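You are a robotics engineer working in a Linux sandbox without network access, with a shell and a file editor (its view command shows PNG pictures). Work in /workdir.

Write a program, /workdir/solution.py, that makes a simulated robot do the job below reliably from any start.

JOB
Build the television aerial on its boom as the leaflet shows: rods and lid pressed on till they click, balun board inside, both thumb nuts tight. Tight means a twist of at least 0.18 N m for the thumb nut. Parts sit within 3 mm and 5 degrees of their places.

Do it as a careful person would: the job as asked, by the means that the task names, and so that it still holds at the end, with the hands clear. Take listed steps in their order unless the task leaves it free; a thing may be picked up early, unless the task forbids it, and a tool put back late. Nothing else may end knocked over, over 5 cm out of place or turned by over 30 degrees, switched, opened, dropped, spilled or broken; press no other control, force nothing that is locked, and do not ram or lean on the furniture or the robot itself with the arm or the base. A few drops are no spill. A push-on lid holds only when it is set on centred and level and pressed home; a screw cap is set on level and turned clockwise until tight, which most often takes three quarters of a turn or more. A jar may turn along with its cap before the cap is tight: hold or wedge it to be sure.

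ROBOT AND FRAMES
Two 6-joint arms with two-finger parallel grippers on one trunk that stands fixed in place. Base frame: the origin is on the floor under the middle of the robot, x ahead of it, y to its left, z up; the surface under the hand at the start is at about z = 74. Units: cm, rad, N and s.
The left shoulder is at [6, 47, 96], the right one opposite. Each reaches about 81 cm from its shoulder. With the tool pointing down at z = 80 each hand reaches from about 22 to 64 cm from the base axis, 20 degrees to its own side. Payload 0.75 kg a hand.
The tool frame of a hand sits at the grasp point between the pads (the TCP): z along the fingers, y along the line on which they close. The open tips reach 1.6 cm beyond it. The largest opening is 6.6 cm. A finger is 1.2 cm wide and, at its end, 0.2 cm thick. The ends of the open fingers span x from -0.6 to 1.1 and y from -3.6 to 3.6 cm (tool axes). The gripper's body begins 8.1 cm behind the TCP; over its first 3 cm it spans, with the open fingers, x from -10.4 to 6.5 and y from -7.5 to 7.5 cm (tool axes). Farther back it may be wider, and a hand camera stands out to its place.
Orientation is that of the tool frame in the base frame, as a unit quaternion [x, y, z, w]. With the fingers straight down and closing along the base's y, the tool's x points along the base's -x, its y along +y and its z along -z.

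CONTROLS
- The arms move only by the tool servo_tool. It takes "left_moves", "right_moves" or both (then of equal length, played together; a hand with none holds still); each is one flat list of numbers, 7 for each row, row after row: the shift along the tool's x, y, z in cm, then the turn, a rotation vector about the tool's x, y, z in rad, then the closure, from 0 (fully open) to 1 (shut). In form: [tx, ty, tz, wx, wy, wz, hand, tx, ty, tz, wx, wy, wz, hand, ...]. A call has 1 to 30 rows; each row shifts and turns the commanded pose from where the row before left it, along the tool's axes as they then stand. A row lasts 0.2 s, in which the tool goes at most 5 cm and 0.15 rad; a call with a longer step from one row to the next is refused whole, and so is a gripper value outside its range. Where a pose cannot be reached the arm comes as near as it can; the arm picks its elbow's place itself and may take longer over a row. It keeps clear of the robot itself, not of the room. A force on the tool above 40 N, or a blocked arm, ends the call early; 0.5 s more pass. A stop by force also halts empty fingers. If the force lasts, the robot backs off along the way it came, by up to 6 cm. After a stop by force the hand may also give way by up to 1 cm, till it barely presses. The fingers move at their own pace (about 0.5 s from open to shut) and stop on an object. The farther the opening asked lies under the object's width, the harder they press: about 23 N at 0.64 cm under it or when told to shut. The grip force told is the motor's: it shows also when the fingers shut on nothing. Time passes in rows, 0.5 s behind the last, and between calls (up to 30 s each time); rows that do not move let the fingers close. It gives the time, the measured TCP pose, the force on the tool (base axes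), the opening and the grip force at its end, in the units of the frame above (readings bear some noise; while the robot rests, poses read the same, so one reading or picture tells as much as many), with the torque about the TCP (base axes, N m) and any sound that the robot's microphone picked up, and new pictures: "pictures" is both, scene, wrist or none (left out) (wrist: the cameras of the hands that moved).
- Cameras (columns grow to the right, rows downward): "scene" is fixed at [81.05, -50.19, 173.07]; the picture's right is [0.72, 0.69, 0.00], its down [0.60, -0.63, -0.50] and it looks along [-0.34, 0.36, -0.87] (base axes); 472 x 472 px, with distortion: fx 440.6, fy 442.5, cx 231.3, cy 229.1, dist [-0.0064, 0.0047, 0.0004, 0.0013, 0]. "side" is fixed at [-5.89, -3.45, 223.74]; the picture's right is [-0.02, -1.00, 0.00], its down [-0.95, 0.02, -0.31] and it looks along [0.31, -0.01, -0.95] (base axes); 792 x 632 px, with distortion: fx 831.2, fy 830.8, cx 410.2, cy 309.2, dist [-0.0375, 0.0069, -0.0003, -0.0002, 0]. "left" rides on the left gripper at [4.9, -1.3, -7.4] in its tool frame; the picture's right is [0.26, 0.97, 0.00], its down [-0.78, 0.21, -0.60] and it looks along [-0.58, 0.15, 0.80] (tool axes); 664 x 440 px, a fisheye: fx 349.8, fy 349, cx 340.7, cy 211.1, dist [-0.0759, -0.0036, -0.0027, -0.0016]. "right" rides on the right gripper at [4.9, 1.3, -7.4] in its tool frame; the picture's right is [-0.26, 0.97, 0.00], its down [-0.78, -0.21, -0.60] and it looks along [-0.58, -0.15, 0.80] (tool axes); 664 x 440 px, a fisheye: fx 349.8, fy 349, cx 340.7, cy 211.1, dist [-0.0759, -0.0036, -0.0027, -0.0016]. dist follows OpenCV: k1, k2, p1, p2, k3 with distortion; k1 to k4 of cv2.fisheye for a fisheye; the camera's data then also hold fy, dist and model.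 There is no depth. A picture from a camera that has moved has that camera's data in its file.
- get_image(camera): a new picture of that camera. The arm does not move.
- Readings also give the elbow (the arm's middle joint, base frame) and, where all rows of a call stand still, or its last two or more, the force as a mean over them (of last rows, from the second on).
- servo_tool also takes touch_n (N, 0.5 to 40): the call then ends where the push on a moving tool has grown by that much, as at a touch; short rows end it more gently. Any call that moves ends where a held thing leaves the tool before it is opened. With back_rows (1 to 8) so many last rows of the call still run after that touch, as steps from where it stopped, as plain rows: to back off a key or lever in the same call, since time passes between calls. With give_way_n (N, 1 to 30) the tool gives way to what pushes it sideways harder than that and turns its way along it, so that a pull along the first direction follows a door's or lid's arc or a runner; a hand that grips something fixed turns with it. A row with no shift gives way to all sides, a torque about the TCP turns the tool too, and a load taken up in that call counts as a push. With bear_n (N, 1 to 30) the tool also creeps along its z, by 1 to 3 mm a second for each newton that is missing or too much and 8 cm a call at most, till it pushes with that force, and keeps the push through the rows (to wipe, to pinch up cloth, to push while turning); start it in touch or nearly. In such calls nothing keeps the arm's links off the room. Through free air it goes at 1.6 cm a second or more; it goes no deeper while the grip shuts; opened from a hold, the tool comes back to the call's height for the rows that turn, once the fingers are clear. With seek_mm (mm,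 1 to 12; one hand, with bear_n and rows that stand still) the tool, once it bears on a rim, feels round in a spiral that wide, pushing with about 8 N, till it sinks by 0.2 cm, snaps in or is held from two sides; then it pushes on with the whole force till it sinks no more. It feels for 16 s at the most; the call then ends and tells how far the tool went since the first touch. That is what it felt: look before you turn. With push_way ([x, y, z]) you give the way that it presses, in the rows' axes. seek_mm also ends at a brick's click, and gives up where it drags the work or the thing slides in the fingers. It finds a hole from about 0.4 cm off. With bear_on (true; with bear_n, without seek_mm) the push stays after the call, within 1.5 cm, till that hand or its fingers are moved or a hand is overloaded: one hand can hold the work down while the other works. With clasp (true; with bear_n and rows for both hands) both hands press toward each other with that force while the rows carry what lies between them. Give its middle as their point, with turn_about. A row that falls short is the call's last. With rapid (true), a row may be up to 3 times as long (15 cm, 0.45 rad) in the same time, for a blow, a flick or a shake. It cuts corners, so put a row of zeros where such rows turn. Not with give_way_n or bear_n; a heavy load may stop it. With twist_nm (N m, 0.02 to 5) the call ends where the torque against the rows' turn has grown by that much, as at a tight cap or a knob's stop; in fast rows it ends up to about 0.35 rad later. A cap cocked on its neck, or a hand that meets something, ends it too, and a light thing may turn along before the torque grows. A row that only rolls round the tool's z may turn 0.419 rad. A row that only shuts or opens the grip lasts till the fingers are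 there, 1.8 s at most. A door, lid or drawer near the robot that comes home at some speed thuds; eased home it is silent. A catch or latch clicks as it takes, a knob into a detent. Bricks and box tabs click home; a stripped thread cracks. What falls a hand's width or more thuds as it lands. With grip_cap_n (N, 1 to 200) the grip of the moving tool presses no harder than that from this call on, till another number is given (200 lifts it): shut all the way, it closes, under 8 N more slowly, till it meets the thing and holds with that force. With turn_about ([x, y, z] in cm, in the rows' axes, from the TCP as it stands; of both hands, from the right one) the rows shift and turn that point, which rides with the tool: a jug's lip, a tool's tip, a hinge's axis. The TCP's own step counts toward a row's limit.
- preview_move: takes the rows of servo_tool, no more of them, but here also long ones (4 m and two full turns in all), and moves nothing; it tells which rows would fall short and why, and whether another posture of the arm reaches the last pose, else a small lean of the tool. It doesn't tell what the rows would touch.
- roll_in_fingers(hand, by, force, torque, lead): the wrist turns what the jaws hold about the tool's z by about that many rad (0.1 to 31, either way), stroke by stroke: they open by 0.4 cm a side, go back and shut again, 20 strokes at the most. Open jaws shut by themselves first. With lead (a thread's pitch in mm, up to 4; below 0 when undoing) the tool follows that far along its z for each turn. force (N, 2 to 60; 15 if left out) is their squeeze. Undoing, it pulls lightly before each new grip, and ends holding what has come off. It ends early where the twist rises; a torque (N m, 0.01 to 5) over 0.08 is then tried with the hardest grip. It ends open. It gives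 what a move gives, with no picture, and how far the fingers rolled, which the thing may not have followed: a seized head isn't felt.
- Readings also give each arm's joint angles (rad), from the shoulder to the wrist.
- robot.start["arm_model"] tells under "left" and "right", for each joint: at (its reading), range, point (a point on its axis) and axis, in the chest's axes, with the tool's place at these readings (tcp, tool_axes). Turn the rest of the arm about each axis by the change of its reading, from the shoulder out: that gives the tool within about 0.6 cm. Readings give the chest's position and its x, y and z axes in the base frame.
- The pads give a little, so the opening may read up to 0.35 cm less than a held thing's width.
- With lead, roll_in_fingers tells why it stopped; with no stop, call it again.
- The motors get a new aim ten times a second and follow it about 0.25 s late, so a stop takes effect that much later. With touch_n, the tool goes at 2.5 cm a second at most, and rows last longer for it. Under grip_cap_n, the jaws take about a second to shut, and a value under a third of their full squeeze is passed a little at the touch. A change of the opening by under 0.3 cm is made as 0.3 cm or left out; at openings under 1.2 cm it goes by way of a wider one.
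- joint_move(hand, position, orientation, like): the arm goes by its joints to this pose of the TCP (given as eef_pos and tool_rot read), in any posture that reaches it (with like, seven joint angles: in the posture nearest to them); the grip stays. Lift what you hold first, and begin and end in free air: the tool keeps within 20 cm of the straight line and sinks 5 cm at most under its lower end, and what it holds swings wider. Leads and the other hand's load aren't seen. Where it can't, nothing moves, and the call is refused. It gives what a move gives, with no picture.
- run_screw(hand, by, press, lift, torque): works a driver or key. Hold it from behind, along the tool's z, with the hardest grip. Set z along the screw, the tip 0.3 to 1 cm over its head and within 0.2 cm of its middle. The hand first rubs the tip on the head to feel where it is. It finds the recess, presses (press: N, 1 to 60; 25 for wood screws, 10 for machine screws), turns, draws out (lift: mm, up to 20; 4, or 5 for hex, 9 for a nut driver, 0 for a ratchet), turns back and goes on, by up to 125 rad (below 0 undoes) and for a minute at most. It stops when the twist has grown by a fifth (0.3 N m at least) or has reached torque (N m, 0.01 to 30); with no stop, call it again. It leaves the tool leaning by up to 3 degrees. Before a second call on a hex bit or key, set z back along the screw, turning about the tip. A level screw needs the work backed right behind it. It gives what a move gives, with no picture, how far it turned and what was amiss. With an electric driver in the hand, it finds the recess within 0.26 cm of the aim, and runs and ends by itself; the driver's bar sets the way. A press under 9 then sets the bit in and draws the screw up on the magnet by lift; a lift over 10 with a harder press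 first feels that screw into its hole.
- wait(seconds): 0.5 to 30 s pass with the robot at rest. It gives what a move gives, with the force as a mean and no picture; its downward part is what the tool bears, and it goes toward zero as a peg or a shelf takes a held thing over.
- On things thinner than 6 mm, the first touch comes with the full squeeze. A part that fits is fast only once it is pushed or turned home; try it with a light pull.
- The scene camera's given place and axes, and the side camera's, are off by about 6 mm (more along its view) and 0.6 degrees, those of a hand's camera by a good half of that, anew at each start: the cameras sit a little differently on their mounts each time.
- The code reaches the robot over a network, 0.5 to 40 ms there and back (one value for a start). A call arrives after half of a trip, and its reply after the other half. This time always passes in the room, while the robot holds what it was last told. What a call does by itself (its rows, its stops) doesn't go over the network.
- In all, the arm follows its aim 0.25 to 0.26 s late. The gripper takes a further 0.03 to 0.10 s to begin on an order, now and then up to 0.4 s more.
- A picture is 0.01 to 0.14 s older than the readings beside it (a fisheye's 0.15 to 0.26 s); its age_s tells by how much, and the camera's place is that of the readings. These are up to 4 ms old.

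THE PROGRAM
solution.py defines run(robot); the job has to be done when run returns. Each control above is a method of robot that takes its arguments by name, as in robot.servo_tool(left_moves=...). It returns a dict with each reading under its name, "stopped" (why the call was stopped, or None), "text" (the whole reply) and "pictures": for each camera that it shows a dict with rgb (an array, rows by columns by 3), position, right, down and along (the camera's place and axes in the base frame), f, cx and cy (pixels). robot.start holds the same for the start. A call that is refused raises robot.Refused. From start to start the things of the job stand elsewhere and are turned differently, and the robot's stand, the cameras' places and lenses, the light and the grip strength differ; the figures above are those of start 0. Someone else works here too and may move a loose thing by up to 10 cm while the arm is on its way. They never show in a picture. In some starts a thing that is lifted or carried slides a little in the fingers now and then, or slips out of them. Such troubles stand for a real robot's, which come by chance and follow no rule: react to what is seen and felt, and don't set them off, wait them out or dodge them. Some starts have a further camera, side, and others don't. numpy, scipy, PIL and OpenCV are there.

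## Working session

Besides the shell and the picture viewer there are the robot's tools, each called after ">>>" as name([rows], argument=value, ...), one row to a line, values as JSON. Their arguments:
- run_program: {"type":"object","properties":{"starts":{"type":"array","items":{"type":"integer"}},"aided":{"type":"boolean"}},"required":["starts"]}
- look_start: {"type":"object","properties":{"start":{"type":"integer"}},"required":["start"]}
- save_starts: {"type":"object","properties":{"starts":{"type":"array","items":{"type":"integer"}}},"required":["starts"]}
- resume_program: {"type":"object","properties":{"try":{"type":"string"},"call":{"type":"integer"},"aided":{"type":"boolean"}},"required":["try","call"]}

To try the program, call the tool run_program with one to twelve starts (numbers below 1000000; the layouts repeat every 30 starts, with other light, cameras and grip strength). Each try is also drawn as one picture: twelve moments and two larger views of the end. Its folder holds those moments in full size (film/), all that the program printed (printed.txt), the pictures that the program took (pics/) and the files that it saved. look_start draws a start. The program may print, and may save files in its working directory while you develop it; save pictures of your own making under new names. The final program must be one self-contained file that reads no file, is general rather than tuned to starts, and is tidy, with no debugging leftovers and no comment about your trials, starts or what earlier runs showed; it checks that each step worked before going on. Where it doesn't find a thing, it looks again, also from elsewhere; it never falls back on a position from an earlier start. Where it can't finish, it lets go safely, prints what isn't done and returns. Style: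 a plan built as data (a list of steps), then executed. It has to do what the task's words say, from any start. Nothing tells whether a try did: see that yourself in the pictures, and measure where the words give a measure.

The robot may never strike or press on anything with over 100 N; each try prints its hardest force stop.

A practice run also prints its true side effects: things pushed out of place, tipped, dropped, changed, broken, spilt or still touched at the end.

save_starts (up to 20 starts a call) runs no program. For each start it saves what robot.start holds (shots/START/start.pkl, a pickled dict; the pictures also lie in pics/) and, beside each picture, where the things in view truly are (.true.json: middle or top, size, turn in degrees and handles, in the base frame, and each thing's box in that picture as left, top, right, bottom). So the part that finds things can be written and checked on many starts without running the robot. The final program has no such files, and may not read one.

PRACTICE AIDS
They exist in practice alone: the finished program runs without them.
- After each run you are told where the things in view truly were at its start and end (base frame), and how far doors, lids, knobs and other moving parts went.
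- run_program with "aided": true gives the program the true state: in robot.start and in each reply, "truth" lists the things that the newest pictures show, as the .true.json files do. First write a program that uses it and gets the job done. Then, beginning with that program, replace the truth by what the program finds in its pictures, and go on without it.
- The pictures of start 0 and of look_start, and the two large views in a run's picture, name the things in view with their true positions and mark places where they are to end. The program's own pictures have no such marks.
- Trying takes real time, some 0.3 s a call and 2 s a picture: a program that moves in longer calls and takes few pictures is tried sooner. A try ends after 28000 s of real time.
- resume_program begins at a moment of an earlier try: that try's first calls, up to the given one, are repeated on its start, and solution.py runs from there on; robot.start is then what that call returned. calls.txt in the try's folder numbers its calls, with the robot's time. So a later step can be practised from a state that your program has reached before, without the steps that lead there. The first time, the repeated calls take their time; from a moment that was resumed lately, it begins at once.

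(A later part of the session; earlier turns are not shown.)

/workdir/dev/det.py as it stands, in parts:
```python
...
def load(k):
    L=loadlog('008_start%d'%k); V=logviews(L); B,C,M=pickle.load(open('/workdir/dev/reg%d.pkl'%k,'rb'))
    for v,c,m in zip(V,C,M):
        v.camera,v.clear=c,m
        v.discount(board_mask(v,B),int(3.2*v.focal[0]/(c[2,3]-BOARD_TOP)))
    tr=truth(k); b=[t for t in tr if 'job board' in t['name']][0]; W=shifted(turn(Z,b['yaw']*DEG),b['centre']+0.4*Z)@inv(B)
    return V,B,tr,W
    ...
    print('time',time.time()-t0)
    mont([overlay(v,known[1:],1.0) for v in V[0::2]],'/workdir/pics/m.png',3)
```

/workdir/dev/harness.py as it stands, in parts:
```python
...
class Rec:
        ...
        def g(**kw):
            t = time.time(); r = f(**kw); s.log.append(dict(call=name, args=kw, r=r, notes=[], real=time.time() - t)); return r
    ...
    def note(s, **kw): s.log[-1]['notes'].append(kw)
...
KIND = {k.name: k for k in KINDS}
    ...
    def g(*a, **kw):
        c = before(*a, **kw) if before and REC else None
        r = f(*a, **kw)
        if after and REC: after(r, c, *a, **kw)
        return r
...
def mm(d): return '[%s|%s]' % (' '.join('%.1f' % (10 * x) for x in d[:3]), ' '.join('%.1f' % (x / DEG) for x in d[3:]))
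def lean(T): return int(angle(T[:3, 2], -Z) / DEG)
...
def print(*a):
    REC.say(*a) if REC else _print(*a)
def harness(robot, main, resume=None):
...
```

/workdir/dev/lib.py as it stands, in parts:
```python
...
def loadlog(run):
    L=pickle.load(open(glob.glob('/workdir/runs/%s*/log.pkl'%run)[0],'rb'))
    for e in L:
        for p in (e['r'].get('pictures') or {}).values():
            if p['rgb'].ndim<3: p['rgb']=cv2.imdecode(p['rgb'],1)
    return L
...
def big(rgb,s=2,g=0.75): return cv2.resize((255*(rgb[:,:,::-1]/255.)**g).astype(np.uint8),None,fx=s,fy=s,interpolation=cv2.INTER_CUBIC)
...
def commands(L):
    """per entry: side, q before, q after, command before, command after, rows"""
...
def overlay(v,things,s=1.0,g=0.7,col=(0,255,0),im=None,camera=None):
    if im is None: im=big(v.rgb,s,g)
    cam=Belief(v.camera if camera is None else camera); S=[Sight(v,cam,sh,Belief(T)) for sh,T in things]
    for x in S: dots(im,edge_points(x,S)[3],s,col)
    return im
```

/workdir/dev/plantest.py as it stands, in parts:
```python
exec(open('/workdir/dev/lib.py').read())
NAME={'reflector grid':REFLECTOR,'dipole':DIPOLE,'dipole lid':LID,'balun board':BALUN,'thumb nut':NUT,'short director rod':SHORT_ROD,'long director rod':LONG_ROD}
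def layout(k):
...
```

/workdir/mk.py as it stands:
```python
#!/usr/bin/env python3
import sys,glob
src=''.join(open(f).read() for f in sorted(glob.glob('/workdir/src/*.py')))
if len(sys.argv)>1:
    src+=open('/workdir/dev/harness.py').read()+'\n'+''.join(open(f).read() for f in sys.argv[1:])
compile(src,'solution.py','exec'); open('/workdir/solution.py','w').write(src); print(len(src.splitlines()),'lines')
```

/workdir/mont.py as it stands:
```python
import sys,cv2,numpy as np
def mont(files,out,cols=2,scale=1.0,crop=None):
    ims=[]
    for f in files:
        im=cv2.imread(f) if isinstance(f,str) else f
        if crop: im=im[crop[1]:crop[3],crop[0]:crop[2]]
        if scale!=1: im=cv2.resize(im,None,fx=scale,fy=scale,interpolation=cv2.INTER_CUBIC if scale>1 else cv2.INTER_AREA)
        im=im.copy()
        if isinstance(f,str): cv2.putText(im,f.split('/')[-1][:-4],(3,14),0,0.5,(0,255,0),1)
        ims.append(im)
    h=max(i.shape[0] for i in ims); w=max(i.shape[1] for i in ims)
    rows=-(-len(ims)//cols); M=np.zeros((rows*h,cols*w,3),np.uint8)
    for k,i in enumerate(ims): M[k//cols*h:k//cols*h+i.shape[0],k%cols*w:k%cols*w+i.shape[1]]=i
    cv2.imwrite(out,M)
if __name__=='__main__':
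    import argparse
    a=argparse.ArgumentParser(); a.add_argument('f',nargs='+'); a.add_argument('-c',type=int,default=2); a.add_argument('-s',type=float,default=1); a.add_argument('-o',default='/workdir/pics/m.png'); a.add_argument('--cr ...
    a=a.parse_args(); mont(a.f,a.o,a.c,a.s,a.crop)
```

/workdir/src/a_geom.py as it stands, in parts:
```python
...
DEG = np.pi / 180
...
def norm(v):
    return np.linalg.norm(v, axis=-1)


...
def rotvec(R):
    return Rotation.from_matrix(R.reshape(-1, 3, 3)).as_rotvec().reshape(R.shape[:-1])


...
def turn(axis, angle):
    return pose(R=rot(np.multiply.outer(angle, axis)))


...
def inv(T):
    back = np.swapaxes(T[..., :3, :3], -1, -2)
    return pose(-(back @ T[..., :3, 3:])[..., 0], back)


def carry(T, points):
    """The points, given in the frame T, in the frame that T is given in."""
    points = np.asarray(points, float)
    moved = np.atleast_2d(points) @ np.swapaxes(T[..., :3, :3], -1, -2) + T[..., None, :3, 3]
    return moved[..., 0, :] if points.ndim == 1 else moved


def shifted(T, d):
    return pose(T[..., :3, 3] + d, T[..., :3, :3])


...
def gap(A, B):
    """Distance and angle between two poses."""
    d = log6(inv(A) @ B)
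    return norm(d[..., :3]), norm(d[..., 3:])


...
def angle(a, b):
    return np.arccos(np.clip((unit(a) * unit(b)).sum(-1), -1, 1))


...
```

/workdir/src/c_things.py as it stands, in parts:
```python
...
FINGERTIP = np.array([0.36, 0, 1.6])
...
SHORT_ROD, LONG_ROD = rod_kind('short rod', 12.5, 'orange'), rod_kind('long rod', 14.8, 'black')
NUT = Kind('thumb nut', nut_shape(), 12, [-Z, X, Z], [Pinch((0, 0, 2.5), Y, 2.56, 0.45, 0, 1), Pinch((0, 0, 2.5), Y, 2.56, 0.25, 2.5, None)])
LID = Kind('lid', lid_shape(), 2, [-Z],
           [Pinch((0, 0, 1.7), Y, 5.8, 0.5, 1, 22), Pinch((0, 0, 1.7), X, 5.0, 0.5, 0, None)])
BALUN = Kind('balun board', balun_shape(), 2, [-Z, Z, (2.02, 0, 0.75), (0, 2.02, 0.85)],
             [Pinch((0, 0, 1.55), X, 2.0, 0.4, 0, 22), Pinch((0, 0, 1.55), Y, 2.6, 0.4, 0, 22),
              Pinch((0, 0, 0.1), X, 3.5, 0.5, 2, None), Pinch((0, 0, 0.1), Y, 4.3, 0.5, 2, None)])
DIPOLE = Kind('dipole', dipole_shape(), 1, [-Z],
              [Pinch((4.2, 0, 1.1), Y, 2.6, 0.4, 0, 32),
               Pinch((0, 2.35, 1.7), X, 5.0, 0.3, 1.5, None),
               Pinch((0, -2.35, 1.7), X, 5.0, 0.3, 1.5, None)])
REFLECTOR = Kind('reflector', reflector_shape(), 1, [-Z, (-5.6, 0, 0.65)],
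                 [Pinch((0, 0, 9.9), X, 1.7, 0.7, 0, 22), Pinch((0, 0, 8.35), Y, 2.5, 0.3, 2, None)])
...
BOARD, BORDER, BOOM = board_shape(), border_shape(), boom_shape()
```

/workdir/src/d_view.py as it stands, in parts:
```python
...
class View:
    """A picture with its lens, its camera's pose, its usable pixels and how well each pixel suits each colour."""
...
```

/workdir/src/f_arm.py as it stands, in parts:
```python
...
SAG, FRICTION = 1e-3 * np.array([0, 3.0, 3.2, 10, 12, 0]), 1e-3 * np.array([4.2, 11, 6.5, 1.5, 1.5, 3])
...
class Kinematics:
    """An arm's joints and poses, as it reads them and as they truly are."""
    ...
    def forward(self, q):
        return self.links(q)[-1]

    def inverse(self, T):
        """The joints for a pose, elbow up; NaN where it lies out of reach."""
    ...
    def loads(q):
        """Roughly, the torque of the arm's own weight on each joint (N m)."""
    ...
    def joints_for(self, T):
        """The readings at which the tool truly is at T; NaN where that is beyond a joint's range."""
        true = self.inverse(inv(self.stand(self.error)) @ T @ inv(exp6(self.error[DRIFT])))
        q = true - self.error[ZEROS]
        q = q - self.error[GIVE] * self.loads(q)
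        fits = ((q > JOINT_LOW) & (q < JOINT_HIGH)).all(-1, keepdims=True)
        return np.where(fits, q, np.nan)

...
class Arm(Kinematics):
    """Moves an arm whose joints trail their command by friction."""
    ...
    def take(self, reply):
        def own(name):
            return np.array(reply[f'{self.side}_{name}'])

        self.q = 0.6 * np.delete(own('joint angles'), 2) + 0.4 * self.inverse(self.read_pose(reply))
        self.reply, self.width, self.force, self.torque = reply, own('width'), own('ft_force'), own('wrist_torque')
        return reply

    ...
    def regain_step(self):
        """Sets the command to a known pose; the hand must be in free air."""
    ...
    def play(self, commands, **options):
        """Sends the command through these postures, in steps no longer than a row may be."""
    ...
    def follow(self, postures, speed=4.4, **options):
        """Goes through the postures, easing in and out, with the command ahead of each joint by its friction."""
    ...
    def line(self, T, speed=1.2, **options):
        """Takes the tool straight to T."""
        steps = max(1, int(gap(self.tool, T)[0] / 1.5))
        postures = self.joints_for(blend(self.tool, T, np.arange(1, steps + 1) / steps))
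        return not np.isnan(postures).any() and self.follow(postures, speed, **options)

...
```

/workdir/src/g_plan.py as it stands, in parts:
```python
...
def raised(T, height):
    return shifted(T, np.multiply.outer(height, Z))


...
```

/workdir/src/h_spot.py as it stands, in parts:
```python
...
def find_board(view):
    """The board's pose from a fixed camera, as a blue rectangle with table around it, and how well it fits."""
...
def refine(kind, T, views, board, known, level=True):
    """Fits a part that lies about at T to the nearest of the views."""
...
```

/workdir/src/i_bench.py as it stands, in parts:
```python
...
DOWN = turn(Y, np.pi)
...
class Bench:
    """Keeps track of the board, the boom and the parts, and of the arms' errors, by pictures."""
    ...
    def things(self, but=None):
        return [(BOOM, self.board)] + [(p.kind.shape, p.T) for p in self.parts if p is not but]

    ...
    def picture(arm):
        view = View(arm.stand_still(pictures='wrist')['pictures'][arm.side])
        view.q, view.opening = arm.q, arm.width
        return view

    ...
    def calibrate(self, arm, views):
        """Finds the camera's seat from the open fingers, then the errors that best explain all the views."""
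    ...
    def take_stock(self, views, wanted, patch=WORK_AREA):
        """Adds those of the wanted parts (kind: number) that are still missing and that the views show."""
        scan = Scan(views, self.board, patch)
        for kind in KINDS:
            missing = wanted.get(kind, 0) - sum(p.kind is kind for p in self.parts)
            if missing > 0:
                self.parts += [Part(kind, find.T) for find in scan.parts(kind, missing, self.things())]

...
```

```bash
cd /workdir && export OMP_NUM_THREADS=1 && cat >> dev/lib.py <<'E'
def shown(e,s=1.0,g=0.75,crop=None,things=True):
    """overlay of what the program believed in a logged picture"""
    N={}
    for n in e['notes']: N.update(n)
    side=N.get('view') or list(e['r']['pictures'])[0]; v=View(e['r']['pictures'][side]); im=big(v.rgb,s,g)
    if 'camera' in N and things:
        th=[(BOARD,N['board']),(BOOM,N['board'])]+[(KIND[k].shape,T) for k,T in N['things'] if not('hold' in N and norm(T[:3,3]-N['camera'][:3,3])<14 and k==N['hold'][0] and T[2,3]>76.3)]
        overlay(v,th,s,im=im,camera=N['camera'])
        if 'part' in N: overlay(v,[(KIND[N['part'][0]].shape,N['part'][1])],s,col=(0,255,255),im=im,camera=N['camera'])
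        if 'hold' in N: overlay(v,[(KIND[N['hold'][0]].shape,N['hold'][1])],s,col=(255,0,255),im=im,camera=N['seat'])
    if crop: im=im[int(crop[1]*s):int(crop[3]*s),int(crop[0]*s):int(crop[2]*s)]
    return im
E
cat > dev/see.py <<'E'
# see.py RUN call,call,... [scale] [cols] [crop x0,y0,x1,y1] [raw]
exec(open('/workdir/dev/lib.py').read())
L=loadlog(sys.argv[1]); off=int(os.environ.get('OFF',0)); s=float(sys.argv[3]) if len(sys.argv)>3 else 1
crop=list(map(int,sys.argv[5].split(','))) if len(sys.argv)>5 and ',' in sys.argv[5] else None
ims=[]
for i in map(int,sys.argv[2].split(',')):
    im=shown(L[i-off],s,crop=crop,things='raw' not in sys.argv).copy(); cv2.putText(im,str(i),(5,20),0,0.6,(255,255,255),2); ims.append(im)
mont(ims,'/workdir/pics/m.png',int(sys.argv[4]) if len(sys.argv)>4 else 2)
E
python3 dev/see.py 011 89,99,105,114,122 1 2; python3 - <<'E'
exec(open('/workdir/dev/lib.py').read())
L=loadlog('011')
print(sum(e.get('real',0) for e in L), sum(e.get('real',0) for e in L if e['r'].get('pictures')), sum(1 for e in L if e['r'].get('pictures')))
for i,e in enumerate(L):
    for n in e['notes']:
        if 'settle' in n: print(i,n['settle'][0],mm(n['settle'][1]))
for i in (119,120,121): print([l for l in L[i]['r']['text'].split('\n') if not l.startswith(('right','chest'))])
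E
```

```text
303.54488229751587 88.80469465255737 42
91 1 [0.2 -0.6 0.5|0.2 0.2 -0.2]
95 3 [-0.2 0.8 0.1|-0.2 0.1 -0.0]
100 0 [-0.8 -0.2 -1.1|0.1 0.1 0.1]
108 2 [-0.3 -0.9 -0.3|0.1 -0.0 0.0]
111 2 [-0.4 0.3 0.8|-0.1 -0.3 0.0]
117 2 [-0.1 0.6 0.2|-0.3 0.2 -0.0]
['t: 277.2', 'left_eef_pos: [45.71, 14.03, 86.86]', 'left_tool_rot: [0.998, 0.024, 0.059, 0.021]', 'left_ft_force: [-3.6, 2.8, 7.1]', 'left_mean force: [-3.3, 3.32, 8.97]', 'left_wrist_torque: [-0.01, 0.01, 0.0]', 'left_width: 1.67', 'left_grip_force: 33.0', 'left_joint angles: [0.71, 0.581, 0.0, 1.37, -0.054, 1.075, -2.361]', 'left_elbow: [22.2, 32.99, 117.81]', "left joints allow a turn about the tool's z of: [0.698, -5.411]"]
['t: 278.7', 'left_eef_pos: [46.01, 14.02, 86.64]', 'left_tool_rot: [0.997, 0.023, 0.063, 0.023]', 'left_ft_force: [-0.5, 2.3, 13.2]', 'left_mean force: [-2.01, 3.13, 12.17]', 'left_wrist_torque: [0.08, 0.19, -0.02]', 'left_width: 1.67', 'left_grip_force: 32.8', 'left_joint angles: [0.71, 0.585, 0.0, 1.37, -0.059, 1.061, -2.361]', 'left_elbow: [22.3, 33.0, 117.7]', "left joints allow a turn about the tool's z of: [0.698, -5.411]"]
['t: 280.2', 'left_eef_pos: [46.8, 14.03, 84.93]', 'left_tool_rot: [0.997, 0.027, 0.073, 0.027]', 'left_ft_force: [5.9, -0.6, 10.5]', 'left_mean force: [2.92, 1.05, 13.47]', 'left_wrist_torque: [0.07, 0.03, -0.05]', 'left_width: 1.69', 'left_grip_force: 34.0', 'left_joint angles: [0.702, 0.616, 0.0, 1.379, -0.066, 1.0, -2.356]', 'left_elbow: [23.0, 32.69, 117.0]', "left joints allow a turn about the tool's z of: [0.698, -5.411]"]
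```

View /workdir/pics/m.png

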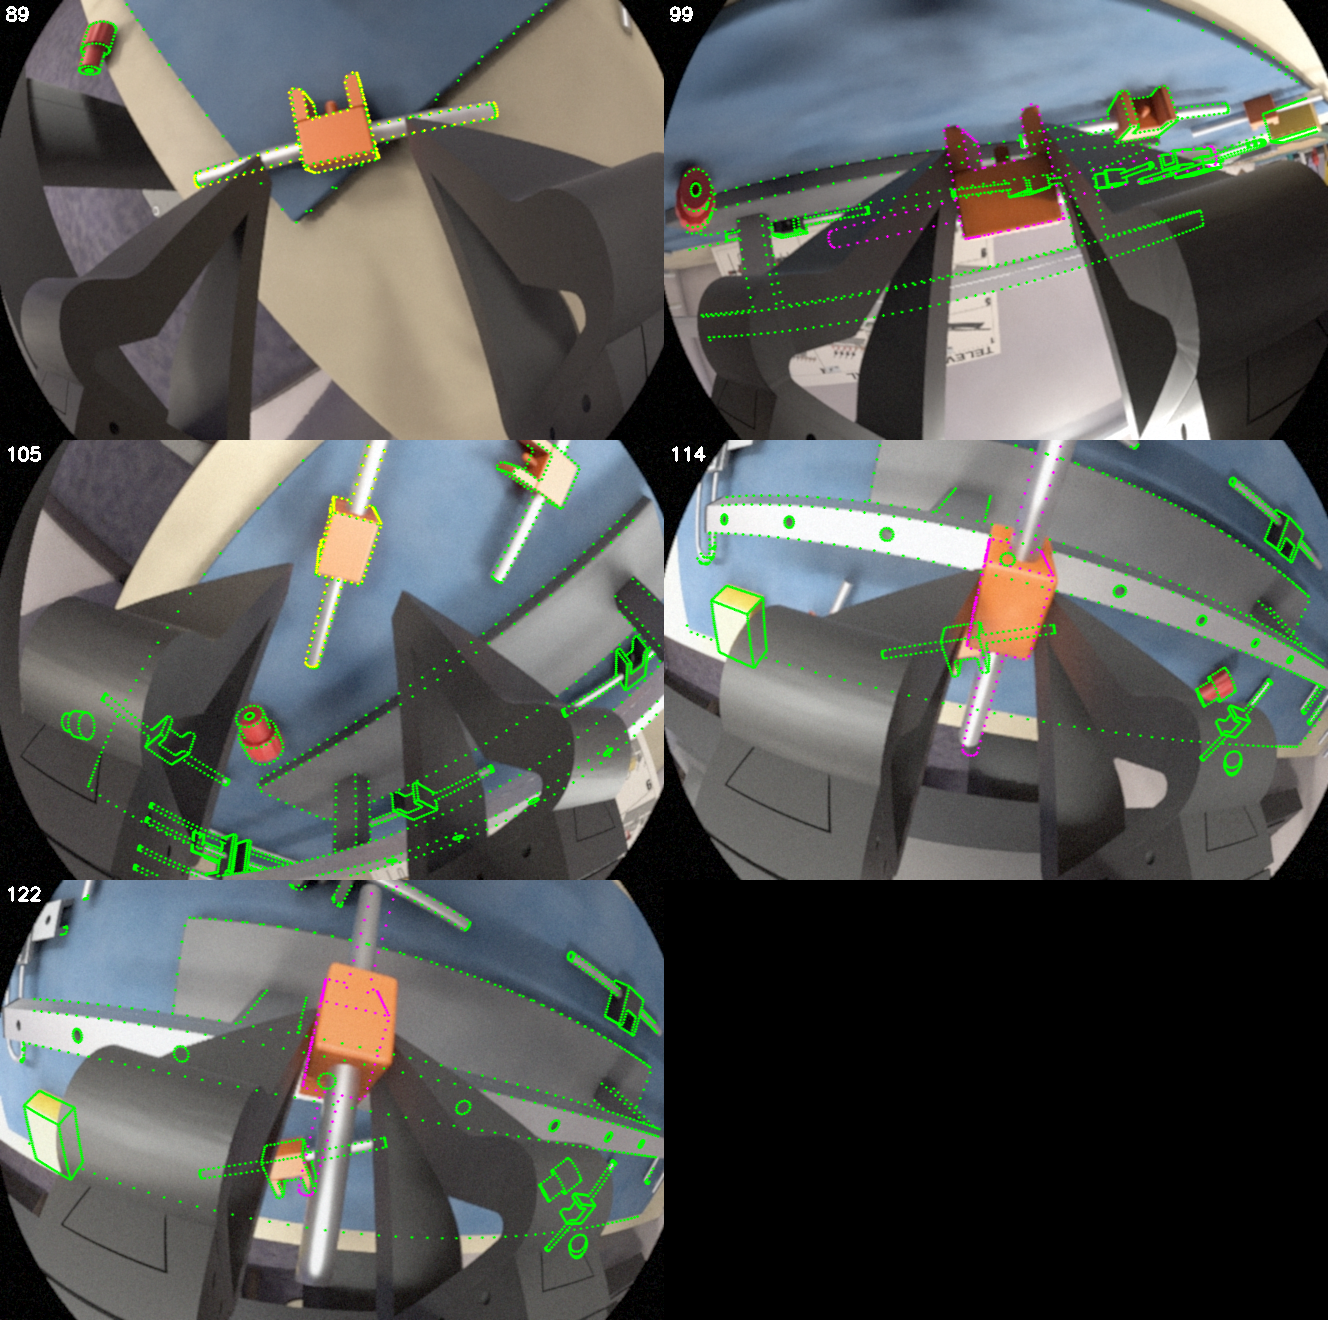

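```bash
cd /workdir && export OMP_NUM_THREADS=1 && cat > /tmp/z.py <<'E'
exec(open('/workdir/dev/lib.py').read())
L=loadlog('011'); ST=pickle.load(open('runs/011_start11/states.pkl','rb')); print(list(ST))
e=L[114]; N={}
for n in e['notes']: N.update(n)
v=View(e['r']['pictures']['left']); H=N['hold'][1]
G=min(SHORT_ROD.grasps,key=lambda g:10*(g.width!=1.8)+abs(lean(g.T@DOWN@DOWN))*0+gap(inv(g.T),H)[0]+angle(g.T[:3,2],-Z)*5); H0=inv(G.T)
ims=[]
for T in (None,H0,H):
    im=big(v.rgb,3,1.3)
    if T is not None: overlay(v,[(SHORT_ROD.shape,T)],3,im=im,camera=N['seat'],col=(255,0,0))
    ims.append(im[0:1000,800:1300])
im=big(L[89]['r']['pictures']['right']['rgb'],6,0.8)[6*50:6*50+1000,6*280:6*280+600]
cv2.imwrite('pics/m.png',np.hstack(ims+[im]))
E
python3 /tmp/z.py
```

```text
[87, 99, 102, 114, 122]
```

View /workdir/pics/m.png

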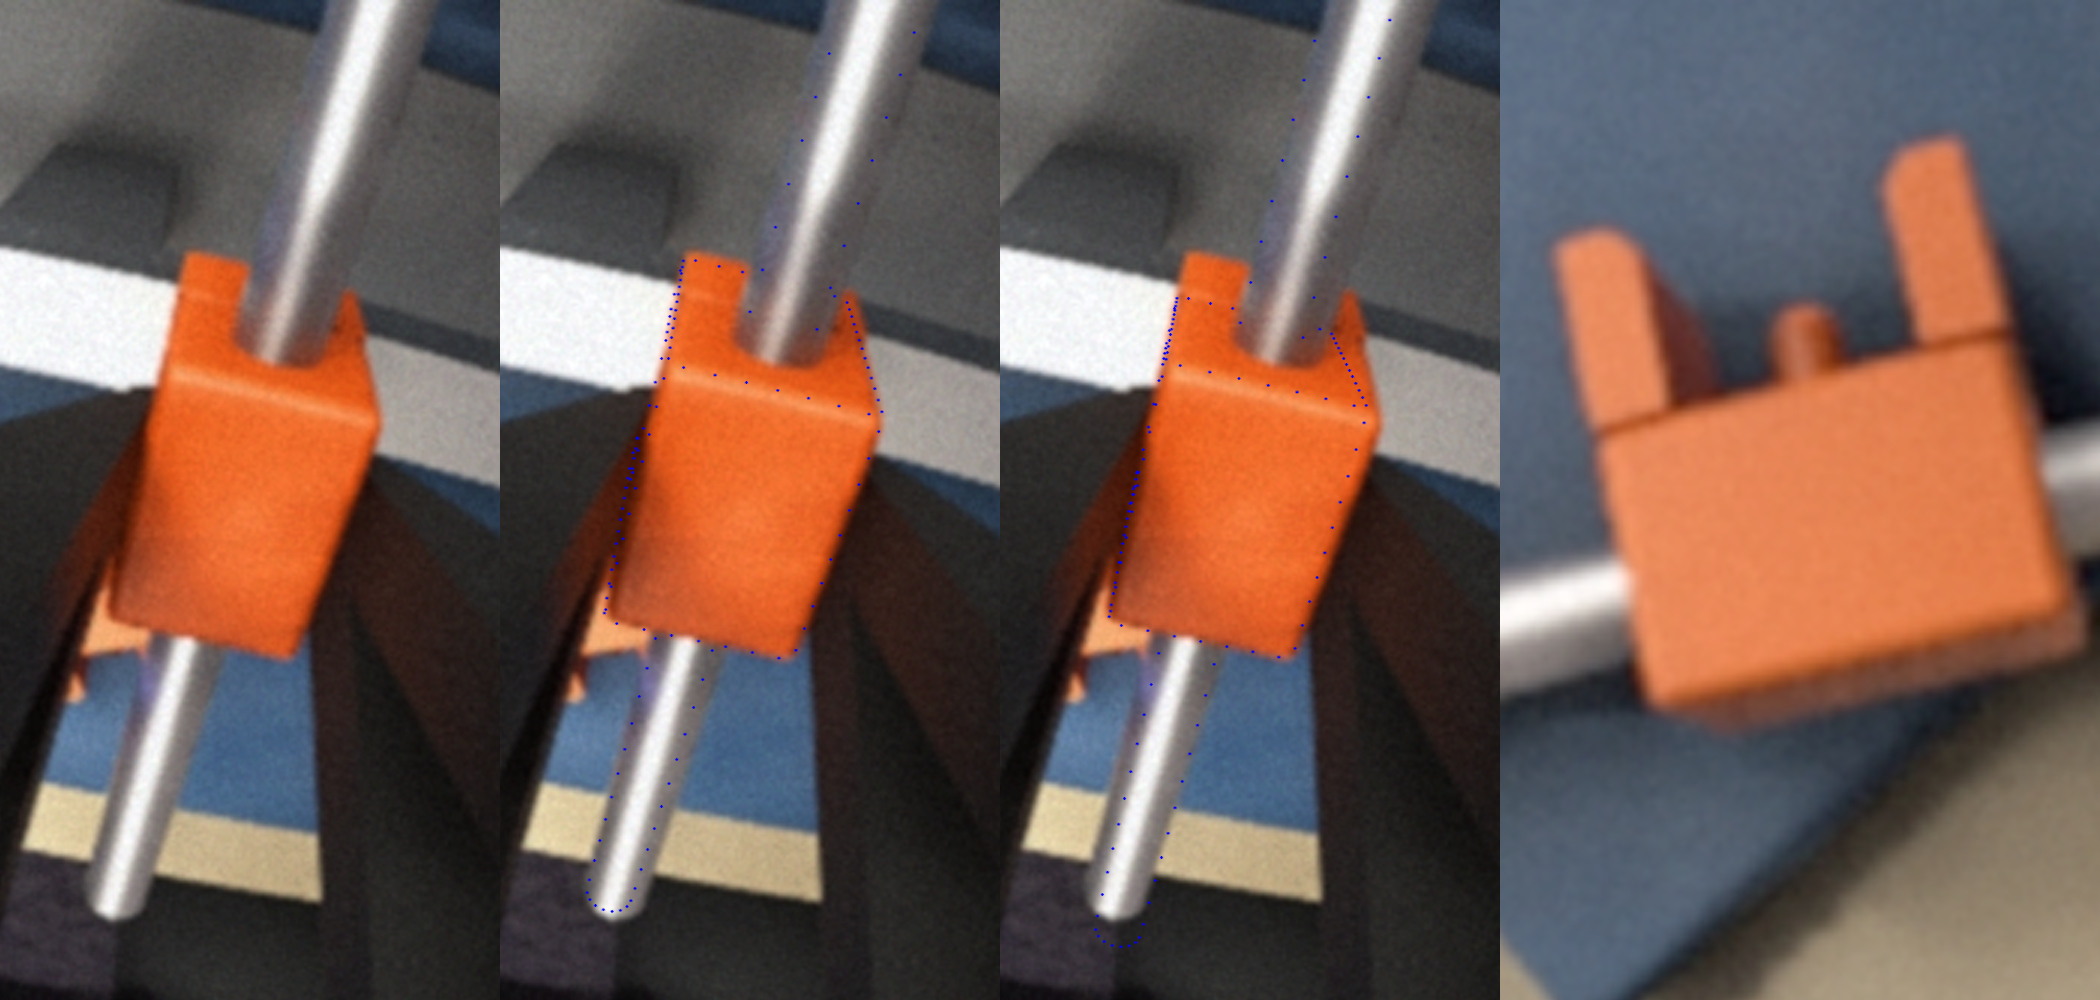

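```bash
cd /workdir && export OMP_NUM_THREADS=1 && cat > /tmp/k.py <<'E'
exec(open('/workdir/dev/lib.py').read())
def jac(K,q):
    T=K.forward(q); D=K.forward(q+1e-5*np.eye(6)); return np.hstack([(D[:,:3,3]-T[:3,3])/100,rotvec(D[:,:3,:3]@T[:3,:3].T)]).T/1e-5
for run in ('008_start3','008_start6','011_start11'):
    L=pickle.load(open('/workdir/runs/%s/log.pkl'%run,'rb'))[:118]; C=commands(L)
    tau=np.array([jac(c['K'],c['q']).T@np.r_[c['F'],c['M']] for c in C]); lag=np.array([c['q']-c['c'] for c in C])*1000; ld=np.array([Kinematics.loads(c['q']) for c in C])
    for j in range(6):
        A=np.column_stack([lag[:,j],ld[:,j],np.ones(len(C))]); x=np.linalg.lstsq(A,tau[:,j],rcond=None)[0]
        print(run,j,'mrad/Nm %.1f'%(1/x[0]),'load %.2f c %.2f'%(x[1],x[2]),'res %.2f of %.2f'%(np.std(A@x-tau[:,j]),np.std(tau[:,j])))
E
python3 /tmp/k.py
```

```text
008_start3 0 mrad/Nm 47.6 load 0.00 c 0.02 res 0.35 of 0.37
008_start3 1 mrad/Nm 53.9 load -0.01 c -0.19 res 0.59 of 0.62
008_start3 2 mrad/Nm 13.7 load -0.01 c -0.78 res 0.78 of 1.03
008_start3 3 mrad/Nm -342.1 load -0.02 c -0.01 res 0.14 of 0.14
008_start3 4 mrad/Nm -71.0 load 0.05 c -0.06 res 0.78 of 0.79
008_start3 5 mrad/Nm 288.0 load 0.00 c -0.00 res 0.03 of 0.04
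008_start6 0 mrad/Nm 44.3 load 0.00 c 0.09 res 0.34 of 0.36
008_start6 1 mrad/Nm 45.6 load -0.05 c -0.02 res 0.67 of 0.73
008_start6 2 mrad/Nm 10.5 load 0.14 c -1.48 res 0.69 of 1.06
008_start6 3 mrad/Nm 268.7 load -0.04 c -0.04 res 0.18 of 0.18
008_start6 4 mrad/Nm -53.3 load -0.28 c -0.10 res 0.78 of 0.79
008_start6 5 mrad/Nm 412.0 load 0.00 c 0.00 res 0.04 of 0.04
011_start11 0 mrad/Nm 59.4 load 0.00 c -0.03 res 0.31 of 0.32
011_start11 1 mrad/Nm -95.3 load 0.09 c -0.27 res 0.45 of 0.50
011_start11 2 mrad/Nm 10.1 load -0.31 c -0.13 res 0.74 of 1.28
011_start11 3 mrad/Nm 105.7 load 0.10 c -0.00 res 0.13 of 0.14
011_start11 4 mrad/Nm -18.0 load 1.02 c 0.14 res 0.94 of 0.97
011_start11 5 mrad/Nm 189.7 load 0.00 c 0.00 res 0.03 of 0.05
```

```bash
cd /workdir && export OMP_NUM_THREADS=1 && cat > dev/exp3.py <<'E'
def run(robot):
    def main(robot):
        a = Arm(robot, 'left'); a.closure = 1; a.regain_step()
        for T in (shifted(DOWN, [26, 6, 84]), shifted(turn(Z, -0.9) @ turn(Y, -0.6) @ DOWN, [34, -2, 84]), shifted(turn(X, 0.5) @ DOWN, [34, 2, 84])):
            a.follow([a.joints_for(raised(T, 6))]); a.regain_step(); a.line(raised(T, -4), 2)
            T = a.forward(a.command); hit = 0
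            for k in range(60):
                T = raised(T, -0.3 if hit else -0.5)
                if not a.play([a.inverse(T)] * 3): break
                F = np.array(a.reply['left_mean force']); robot.note(press=(a.q, a.command, F, a.torque))
                hit += F[2] > 4
                if F[2] > 27: break
            a.follow([a.joints_for(raised(a.tool, 12))])
    harness(robot, main)
E
./mk.py dev/exp3.py
```

```text
1715 lines
```

>>> run_program(starts=[11])

```text
start 11: the program ran to its end; ended at 45 s after 35 calls; force stops 0; side effects: none; picture: runs/012_start11/film.png
truly, at the start (base frame, cm): dipole middle [50.5, 36.9, 76.2], turned -90.0 degrees; balun board middle [50.8, 48.6, 75.6], turned 9.0 degrees; reflector grid middle [49.0, -32.3, 80.2], turned -90.0 degrees; short director rod middle [33.6, 26.3, 75.7], turned -115.0 degrees; short director rod middle [35.8, 14.4, 75.7], turned 22.0 degrees; short director rod middle [33.7, -14.6, 75.7], turned -99.0 degrees; short director rod middle [33.0, -40.8, 75.7], turned -121.0 degrees; long director rod middle [58.9, 30.2, 75.7], turned 88.0 degrees; long director rod middle [53.0, -6.5, 75.7], turned -5.0 degrees; long director rod middle [53.4, 15.7, 75.7], turned -15.0 degrees; long director rod middle [57.9, -42.6, 75.7], turned -90.0 degrees; dipole lid middle [33.2, 35.0, 76.1], turned -95.0 degrees; thumb nut middle [25.5, -23.5, 75.3], turned 137.0 degrees; thumb nut middle [37.6, -7.6, 76.1], turned 54.0 degrees; aerial boom middle [46.0, 2.5, 80.0], turned -90.0 degrees; blue job board middle [46.0, 2.5, 74.4], turned -90.0 degrees
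truly, at the end (base frame, cm): dipole middle [50.5, 36.9, 76.2], turned -90.0 degrees; balun board middle [50.8, 48.7, 75.6], turned 9.0 degrees; reflector grid middle [49.0, -32.4, 80.2], turned -90.0 degrees; short director rod middle [33.7, 26.3, 75.7], turned -115.0 degrees; short director rod middle [35.8, 14.4, 75.7], turned 22.0 degrees; short director rod middle [33.7, -14.6, 75.7], turned -99.0 degrees; short director rod middle [33.0, -40.8, 75.7], turned -121.0 degrees; long director rod middle [58.9, 30.2, 75.7], turned 88.0 degrees; long director rod middle [53.0, -6.5, 75.7], turned -5.0 degrees; long director rod middle [53.4, 15.7, 75.7], turned -15.0 degrees; long director rod middle [57.9, -42.6, 75.7], turned -90.0 degrees; dipole lid middle [33.2, 35.0, 76.1], turned -95.0 degrees; thumb nut middle [25.5, -23.5, 75.3], turned 137.0 degrees; thumb nut middle [37.6, -7.7, 76.1], turned 54.0 degrees; aerial boom middle [46.0, 2.5, 80.0], turned -90.0 degrees; blue job board middle [46.0, 2.5, 74.4], turned -90.0 degrees
  r = _umath_linalg.det(a, signature=signature)
rm/_rotation.pyx", line 1159, in scipy.spatial.transform._rotation.Rotation.from_matrix
    u, s, vh = gufunc(a, signature=signature)
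               ~~~~~~^^^^^^^^^^^^^^^^^^^^^^^^
    raise LinAlgError("SVD did not converge")
numpy.linalg.LinAlgError: SVD did not converge
```

```bash
cd /workdir && export OMP_NUM_THREADS=1 && cat runs/012_start11/trace.txt | cut -c1-200; cat > /tmp/k.py <<'E'
exec(open('/workdir/dev/lib.py').read())
np.set_printoptions(formatter={'float':lambda x:'%5.1f'%x})
def jac(K,q):
    T=K.forward(q); D=K.forward(q+1e-5*np.eye(6)); p=lambda T:carry(T,FINGERTIP); return ((p(D)-p(T))/100).T/1e-5
L=loadlog('012'); K=Kinematics(L[0]['r'],'left')
for i,e in enumerate(L):
    for n in e['notes']:
        if 'press' in n:
            q,c,F,M=n['press']
            if F[2]>0: print(i,'tip',carry(K.forward(q),FINGERTIP),'cmd',carry(K.forward(c),FINGERTIP),'F',F,'lag',1000*(q-c)[:5],'tau',(jac(K,q).T@F)[:5])
E
python3 /tmp/k.py
```

```text
35 45 Traceback (most recent call last):
  File "solution.py", line 1698, in harness
    else: main(REC)
          ~~~~^^^^^
  File "solution.py", line 1706, in main
    a.follow([a.joints_for(raised(T, 6))]); a.regain_step(); a.line(raised(T, -4), 2)
    ~~~~~~~~^^^^^^^^^^^^^^^^^^^^^^^^^^^^^^
  File "solution.py", line 833, in follow
    far, turned = gap(self.forward(fine[:-1]), self.forward(fine[1:]))
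                  ~~~^^^^^^^^^^^^^^^^^^^^^^^^^^^^^^^^^^^^^^^^^^^^^^^^^
  File "solution.py", line 85, in gap
    d = log6(inv(A) @ B)
  File "solution.py", line 80, in log6
    return np.concatenate([T[..., :3, 3], rotvec(T[..., :3, :3])], axis=-1)
                                          ~~~~~~^^^^^^^^^^^^^^^^
  File "solution.py", line 39, in rotvec
    return Rotation.from_matrix(R.reshape(-1, 3, 3)).as_rotvec().reshape(R.shape[:-1])
           ~~~~~~~~~~~~~~~~~~~~^^^^^^^^^^^^^^^^^^^^^
  File "scipy/spatial/transform/_rotation.pyx", line 1159, in scipy.spatial.transform._rotation.Rotation.from_matrix
    u, s, vh = gufunc(a, signature=signature)
               ~~~~~~^^^^^^^^^^^^^^^^^^^^^^^^
    raise LinAlgError("SVD did not converge")
numpy.linalg.LinAlgError: SVD did not converge

4 tip [ 25.7   5.9  78.0] cmd [ 25.6   5.7  78.4] F [  0.6  -0.5   1.4] lag [ -6.2  11.2  -4.6   4.7   6.7] tau [ -0.1  -0.8  -0.6  -0.0  -0.2]
5 tip [ 25.7   5.9  77.6] cmd [ 25.6   5.7  77.9] F [  0.1  -0.6   1.2] lag [ -6.2   9.7  -3.9   4.7   6.3] tau [  0.1  -0.7  -0.5   0.0  -0.1]
6 tip [ 25.7   5.9  77.1] cmd [ 25.6   5.7  77.4] F [  0.2  -0.4   1.4] lag [ -6.1   8.4  -1.5   4.7   5.8] tau [ -0.0  -0.7  -0.5  -0.0  -0.1]
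7 tip [ 25.7   6.0  76.5] cmd [ 25.6   5.7  76.9] F [  0.2  -0.3   1.3] lag [ -6.0   9.8  -1.9   4.7   6.6] tau [ -0.0  -0.7  -0.5  -0.0  -0.1]
8 tip [ 25.7   5.9  76.0] cmd [ 25.6   5.7  76.4] F [  0.2  -0.5   1.4] lag [ -6.2  10.3  -2.7   4.8   5.8] tau [  0.0  -0.7  -0.5   0.0  -0.1]
9 tip [ 25.7   6.0  75.5] cmd [ 25.6   5.7  75.9] F [  0.2   0.0   1.5] lag [ -5.8  10.3  -0.1   4.3   5.1] tau [ -0.1  -0.7  -0.4  -0.0  -0.0]
10 tip [ 25.6   6.1  74.9] cmd [ 25.6   5.7  75.4] F [  0.5   0.3   1.3] lag [ -6.3  10.7   0.7   5.3   4.8] tau [ -0.3  -0.6  -0.3  -0.1   0.0]
11 tip [ 25.6   6.1  74.5] cmd [ 25.6   5.7  74.9] F [ -0.1   0.1   1.5] lag [ -6.0   9.7   0.5   4.9   7.3] tau [  0.0  -0.6  -0.3   0.0   0.0]
12 tip [ 25.6   6.1  74.1] cmd [ 25.6   5.7  74.4] F [ -0.3   2.4   6.8] lag [ -5.9   6.1   0.0   4.9  11.4] tau [ -0.4  -2.6  -0.6  -0.1   0.5]
13 tip [ 25.6   6.1  74.1] cmd [ 25.6   5.7  74.1] F [ -0.8   4.2  11.4] lag [ -5.9  -0.4  -0.1   4.9  18.0] tau [ -0.5  -4.3  -0.8  -0.2   0.9]
14 tip [ 25.6   6.1  74.1] cmd [ 25.6   5.7  73.8] F [ -2.5   6.5  15.7] lag [ -5.9  -6.9   0.0   4.9  24.4] tau [ -0.3  -5.6  -0.6  -0.1   1.5]
15 tip [ 25.6   6.1  74.1] cmd [ 25.6   5.7  73.5] F [ -3.8   8.9  22.1] lag [ -5.9 -13.6   0.2   4.9  30.9] tau [ -0.2  -7.9  -0.8  -0.0   2.1]
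16 tip [ 25.6   6.1  74.1] cmd [ 25.6   5.7  73.2] F [ -4.4  10.5  26.2] lag [ -6.1 -20.7   1.2   5.4  35.7] tau [ -0.3  -9.4  -1.0  -0.1   2.5]
17 tip [ 25.6   6.1  74.1] cmd [ 25.6   5.7  72.9] F [ -5.6  13.2  30.7] lag [ -6.1 -27.3   1.5   5.4  42.0] tau [ -0.3 -10.8  -0.8  -0.1   3.1]
21 tip [ 34.4  -2.6  78.2] cmd [ 34.7  -2.7  78.8] F [  0.2  -0.4   1.7] lag [  4.1   7.9   5.9  -9.6  -3.2] tau [  0.0  -1.0  -0.7  -0.0  -0.2]
22 tip [ 34.4  -2.5  77.6] cmd [ 34.7  -2.7  78.3] F [  0.3  -0.3   1.6] lag [  3.8   9.1   6.2  -9.2  -1.2] tau [ -0.1  -1.0  -0.7  -0.0  -0.2]
23 tip [ 34.4  -2.5  77.1] cmd [ 34.7  -2.7  77.8] F [ -0.0  -0.3   1.6] lag [  3.9  10.1   7.2 -16.7  -4.9] tau [  0.1  -1.0  -0.6  -0.0  -0.2]
24 tip [ 34.4  -2.5  76.6] cmd [ 34.7  -2.7  77.3] F [  0.3  -0.3   1.5] lag [  3.7   9.6   7.6 -16.9  -4.8] tau [ -0.1  -0.9  -0.7  -0.0  -0.2]
25 tip [ 34.4  -2.5  76.2] cmd [ 34.7  -2.7  76.8] F [ -0.1  -0.5   1.9] lag [  3.8   6.6   8.6 -17.6  -4.0] tau [  0.2  -1.2  -0.8  -0.0  -0.3]
26 tip [ 34.4  -2.4  75.5] cmd [ 34.7  -2.7  76.3] F [ -0.2   0.3   1.6] lag [  3.7   9.4   8.9 -25.5  -4.2] tau [ -0.0  -0.9  -0.4  -0.0  -0.1]
27 tip [ 34.4  -2.4  75.3] cmd [ 34.7  -2.7  75.8] F [ -2.1   3.5   6.5] lag [  3.7   3.2  10.5 -20.7  -2.3] tau [  0.0  -2.8  -0.5  -0.0   0.0]
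28 tip [ 34.5  -2.5  75.3] cmd [ 34.7  -2.7  75.5] F [ -4.4   7.2  11.1] lag [  3.6  -2.7  11.3 -21.3  -2.1] tau [  0.2  -4.6  -0.3  -0.0   0.2]
29 tip [ 34.5  -2.6  75.3] cmd [ 34.7  -2.7  75.2] F [ -6.2  10.0  16.1] lag [  3.9  -7.9  12.2 -23.1   0.1] tau [  0.2  -6.8  -0.7  -0.0   0.3]
30 tip [ 34.6  -2.6  75.3] cmd [ 34.7  -2.7  74.9] F [ -7.0  11.7  18.2] lag [  4.2 -13.1  11.2 -24.9   2.6] tau [  0.1  -7.6  -0.7  -0.0   0.4]
31 tip [ 34.6  -2.7  75.3] cmd [ 34.7  -2.7  74.6] F [ -8.2  13.8  21.2] lag [  4.2 -20.0  12.2 -15.8   6.7] tau [  0.1  -8.8  -0.7  -0.0   0.5]
32 tip [ 34.7  -2.8  75.3] cmd [ 34.7  -2.7  74.3] F [ -8.9  14.9  23.4] lag [  4.2 -24.9  10.4 -14.3   9.8] tau [  0.1  -9.8  -0.9  -0.1   0.5]
33 tip [ 34.7  -2.9  75.3] cmd [ 34.7  -2.7  74.0] F [ -9.8  16.5  25.9] lag [  5.3 -27.6   8.0 -24.3   9.0] tau [  0.2 -11.0  -1.1  -0.1   0.5]
34 tip [ 34.8  -3.0  75.3] cmd [ 34.7  -2.7  73.7] F [-10.1  18.0  28.3] lag [  4.0 -34.4   9.2 -12.7  10.5] tau [ -0.1 -12.1  -1.3  -0.1   0.5]
```

```bash
cd /workdir && export OMP_NUM_THREADS=1
cat > dev/det2.py <<'E'
__name__='x'; exec(open('/workdir/dev/plantest.py').read())
WANT={REFLECTOR:1,DIPOLE:1,LID:1,BALUN:1,NUT:2,SHORT_ROD:4,LONG_ROD:4}
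def survey_of(run,n=6):
    L=loadlog(run); S=L[0]['r']; B,sc=find_board(View(S['pictures']['scene'])); bench=Bench(B); views=[]
    class R: start=S
    for s in('left','right'):
        arm=Arm(R,s); W=[]
        for e in L[1:]:
            if s in (e['r'].get('pictures') or {}) and len(W)<n and not any('view' in x for x in e['notes']):
                arm.take(e['r']); v=View(e['r']['pictures'][s]); v.q,v.opening=arm.q,arm.width; W.append(v)
        bench.calibrate(arm,W); views+=W
    return bench,views
if sys.argv[0].endswith('det2.py'):
  for run in sys.argv[1:]:
    k=int(glob.glob('/workdir/runs/%s*'%run)[0].split('start')[1]); t=time.time(); bench,views=survey_of(run); B=bench.board
    t1=time.time(); bench.take_stock(views,WANT); print(k,'t %.1f %.1f'%(t1-t,time.time()-t1),len(bench.parts))
    B0,P=layout(k); W=B0@inv(B)
    for kind,T,_ in P:
        c=lambda T:carry(T,kind.shape.centre); p=min((p for p in bench.parts if p.kind is kind),key=lambda p:norm(c(T)-c(W@p.T)),default=None)
        d=99 if p is None else norm(c(W@p.T)-c(T)); a=0 if p is None else min(gap(W@p.T@turn(Z,2*np.pi*i/kind.folds),T)[1] for i in range(kind.folds))
        if d>0.3 or a>6*DEG and (kind is not NUT or angle(T[:3,2],(W@p.T)[:3,2])>.2):
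            f=refine(kind,inv(W)@T,views,B,bench.things(p if d<2 else None)); print('  %-12s'%kind.name,carry(inv(B0)@T,kind.shape.centre).round(),'%.2f %3.0f'%(d,a/DEG),'at truth: sup %.2f fill %.2f n %d'%(f.support,f.fill,f.edges))
    mont([overlay(v,bench.things()[1:],0.75) for v in views],'/workdir/pics/m.png',4)
E
python3 dev/det2.py 011
```

```text
11 t 9.6 9.6 11
  balun board  [-46.   5.   1.] 99.00   0 at truth: sup 0.58 fill 0.51 n 143
  short rod    [-24. -12.   1.] 12.05 137 at truth: sup 0.71 fill 0.45 n 163
  long rod     [45. 12.  1.] 0.05  31 at truth: sup 0.73 fill 0.81 n 189
  thumb nut    [ 26. -21.   0.] 19.92   5 at truth: sup 0.00 fill 0.00 n 0
  thumb nut    [10. -8.  1.] 0.11  88 at truth: sup 0.31 fill 0.60 n 102
```

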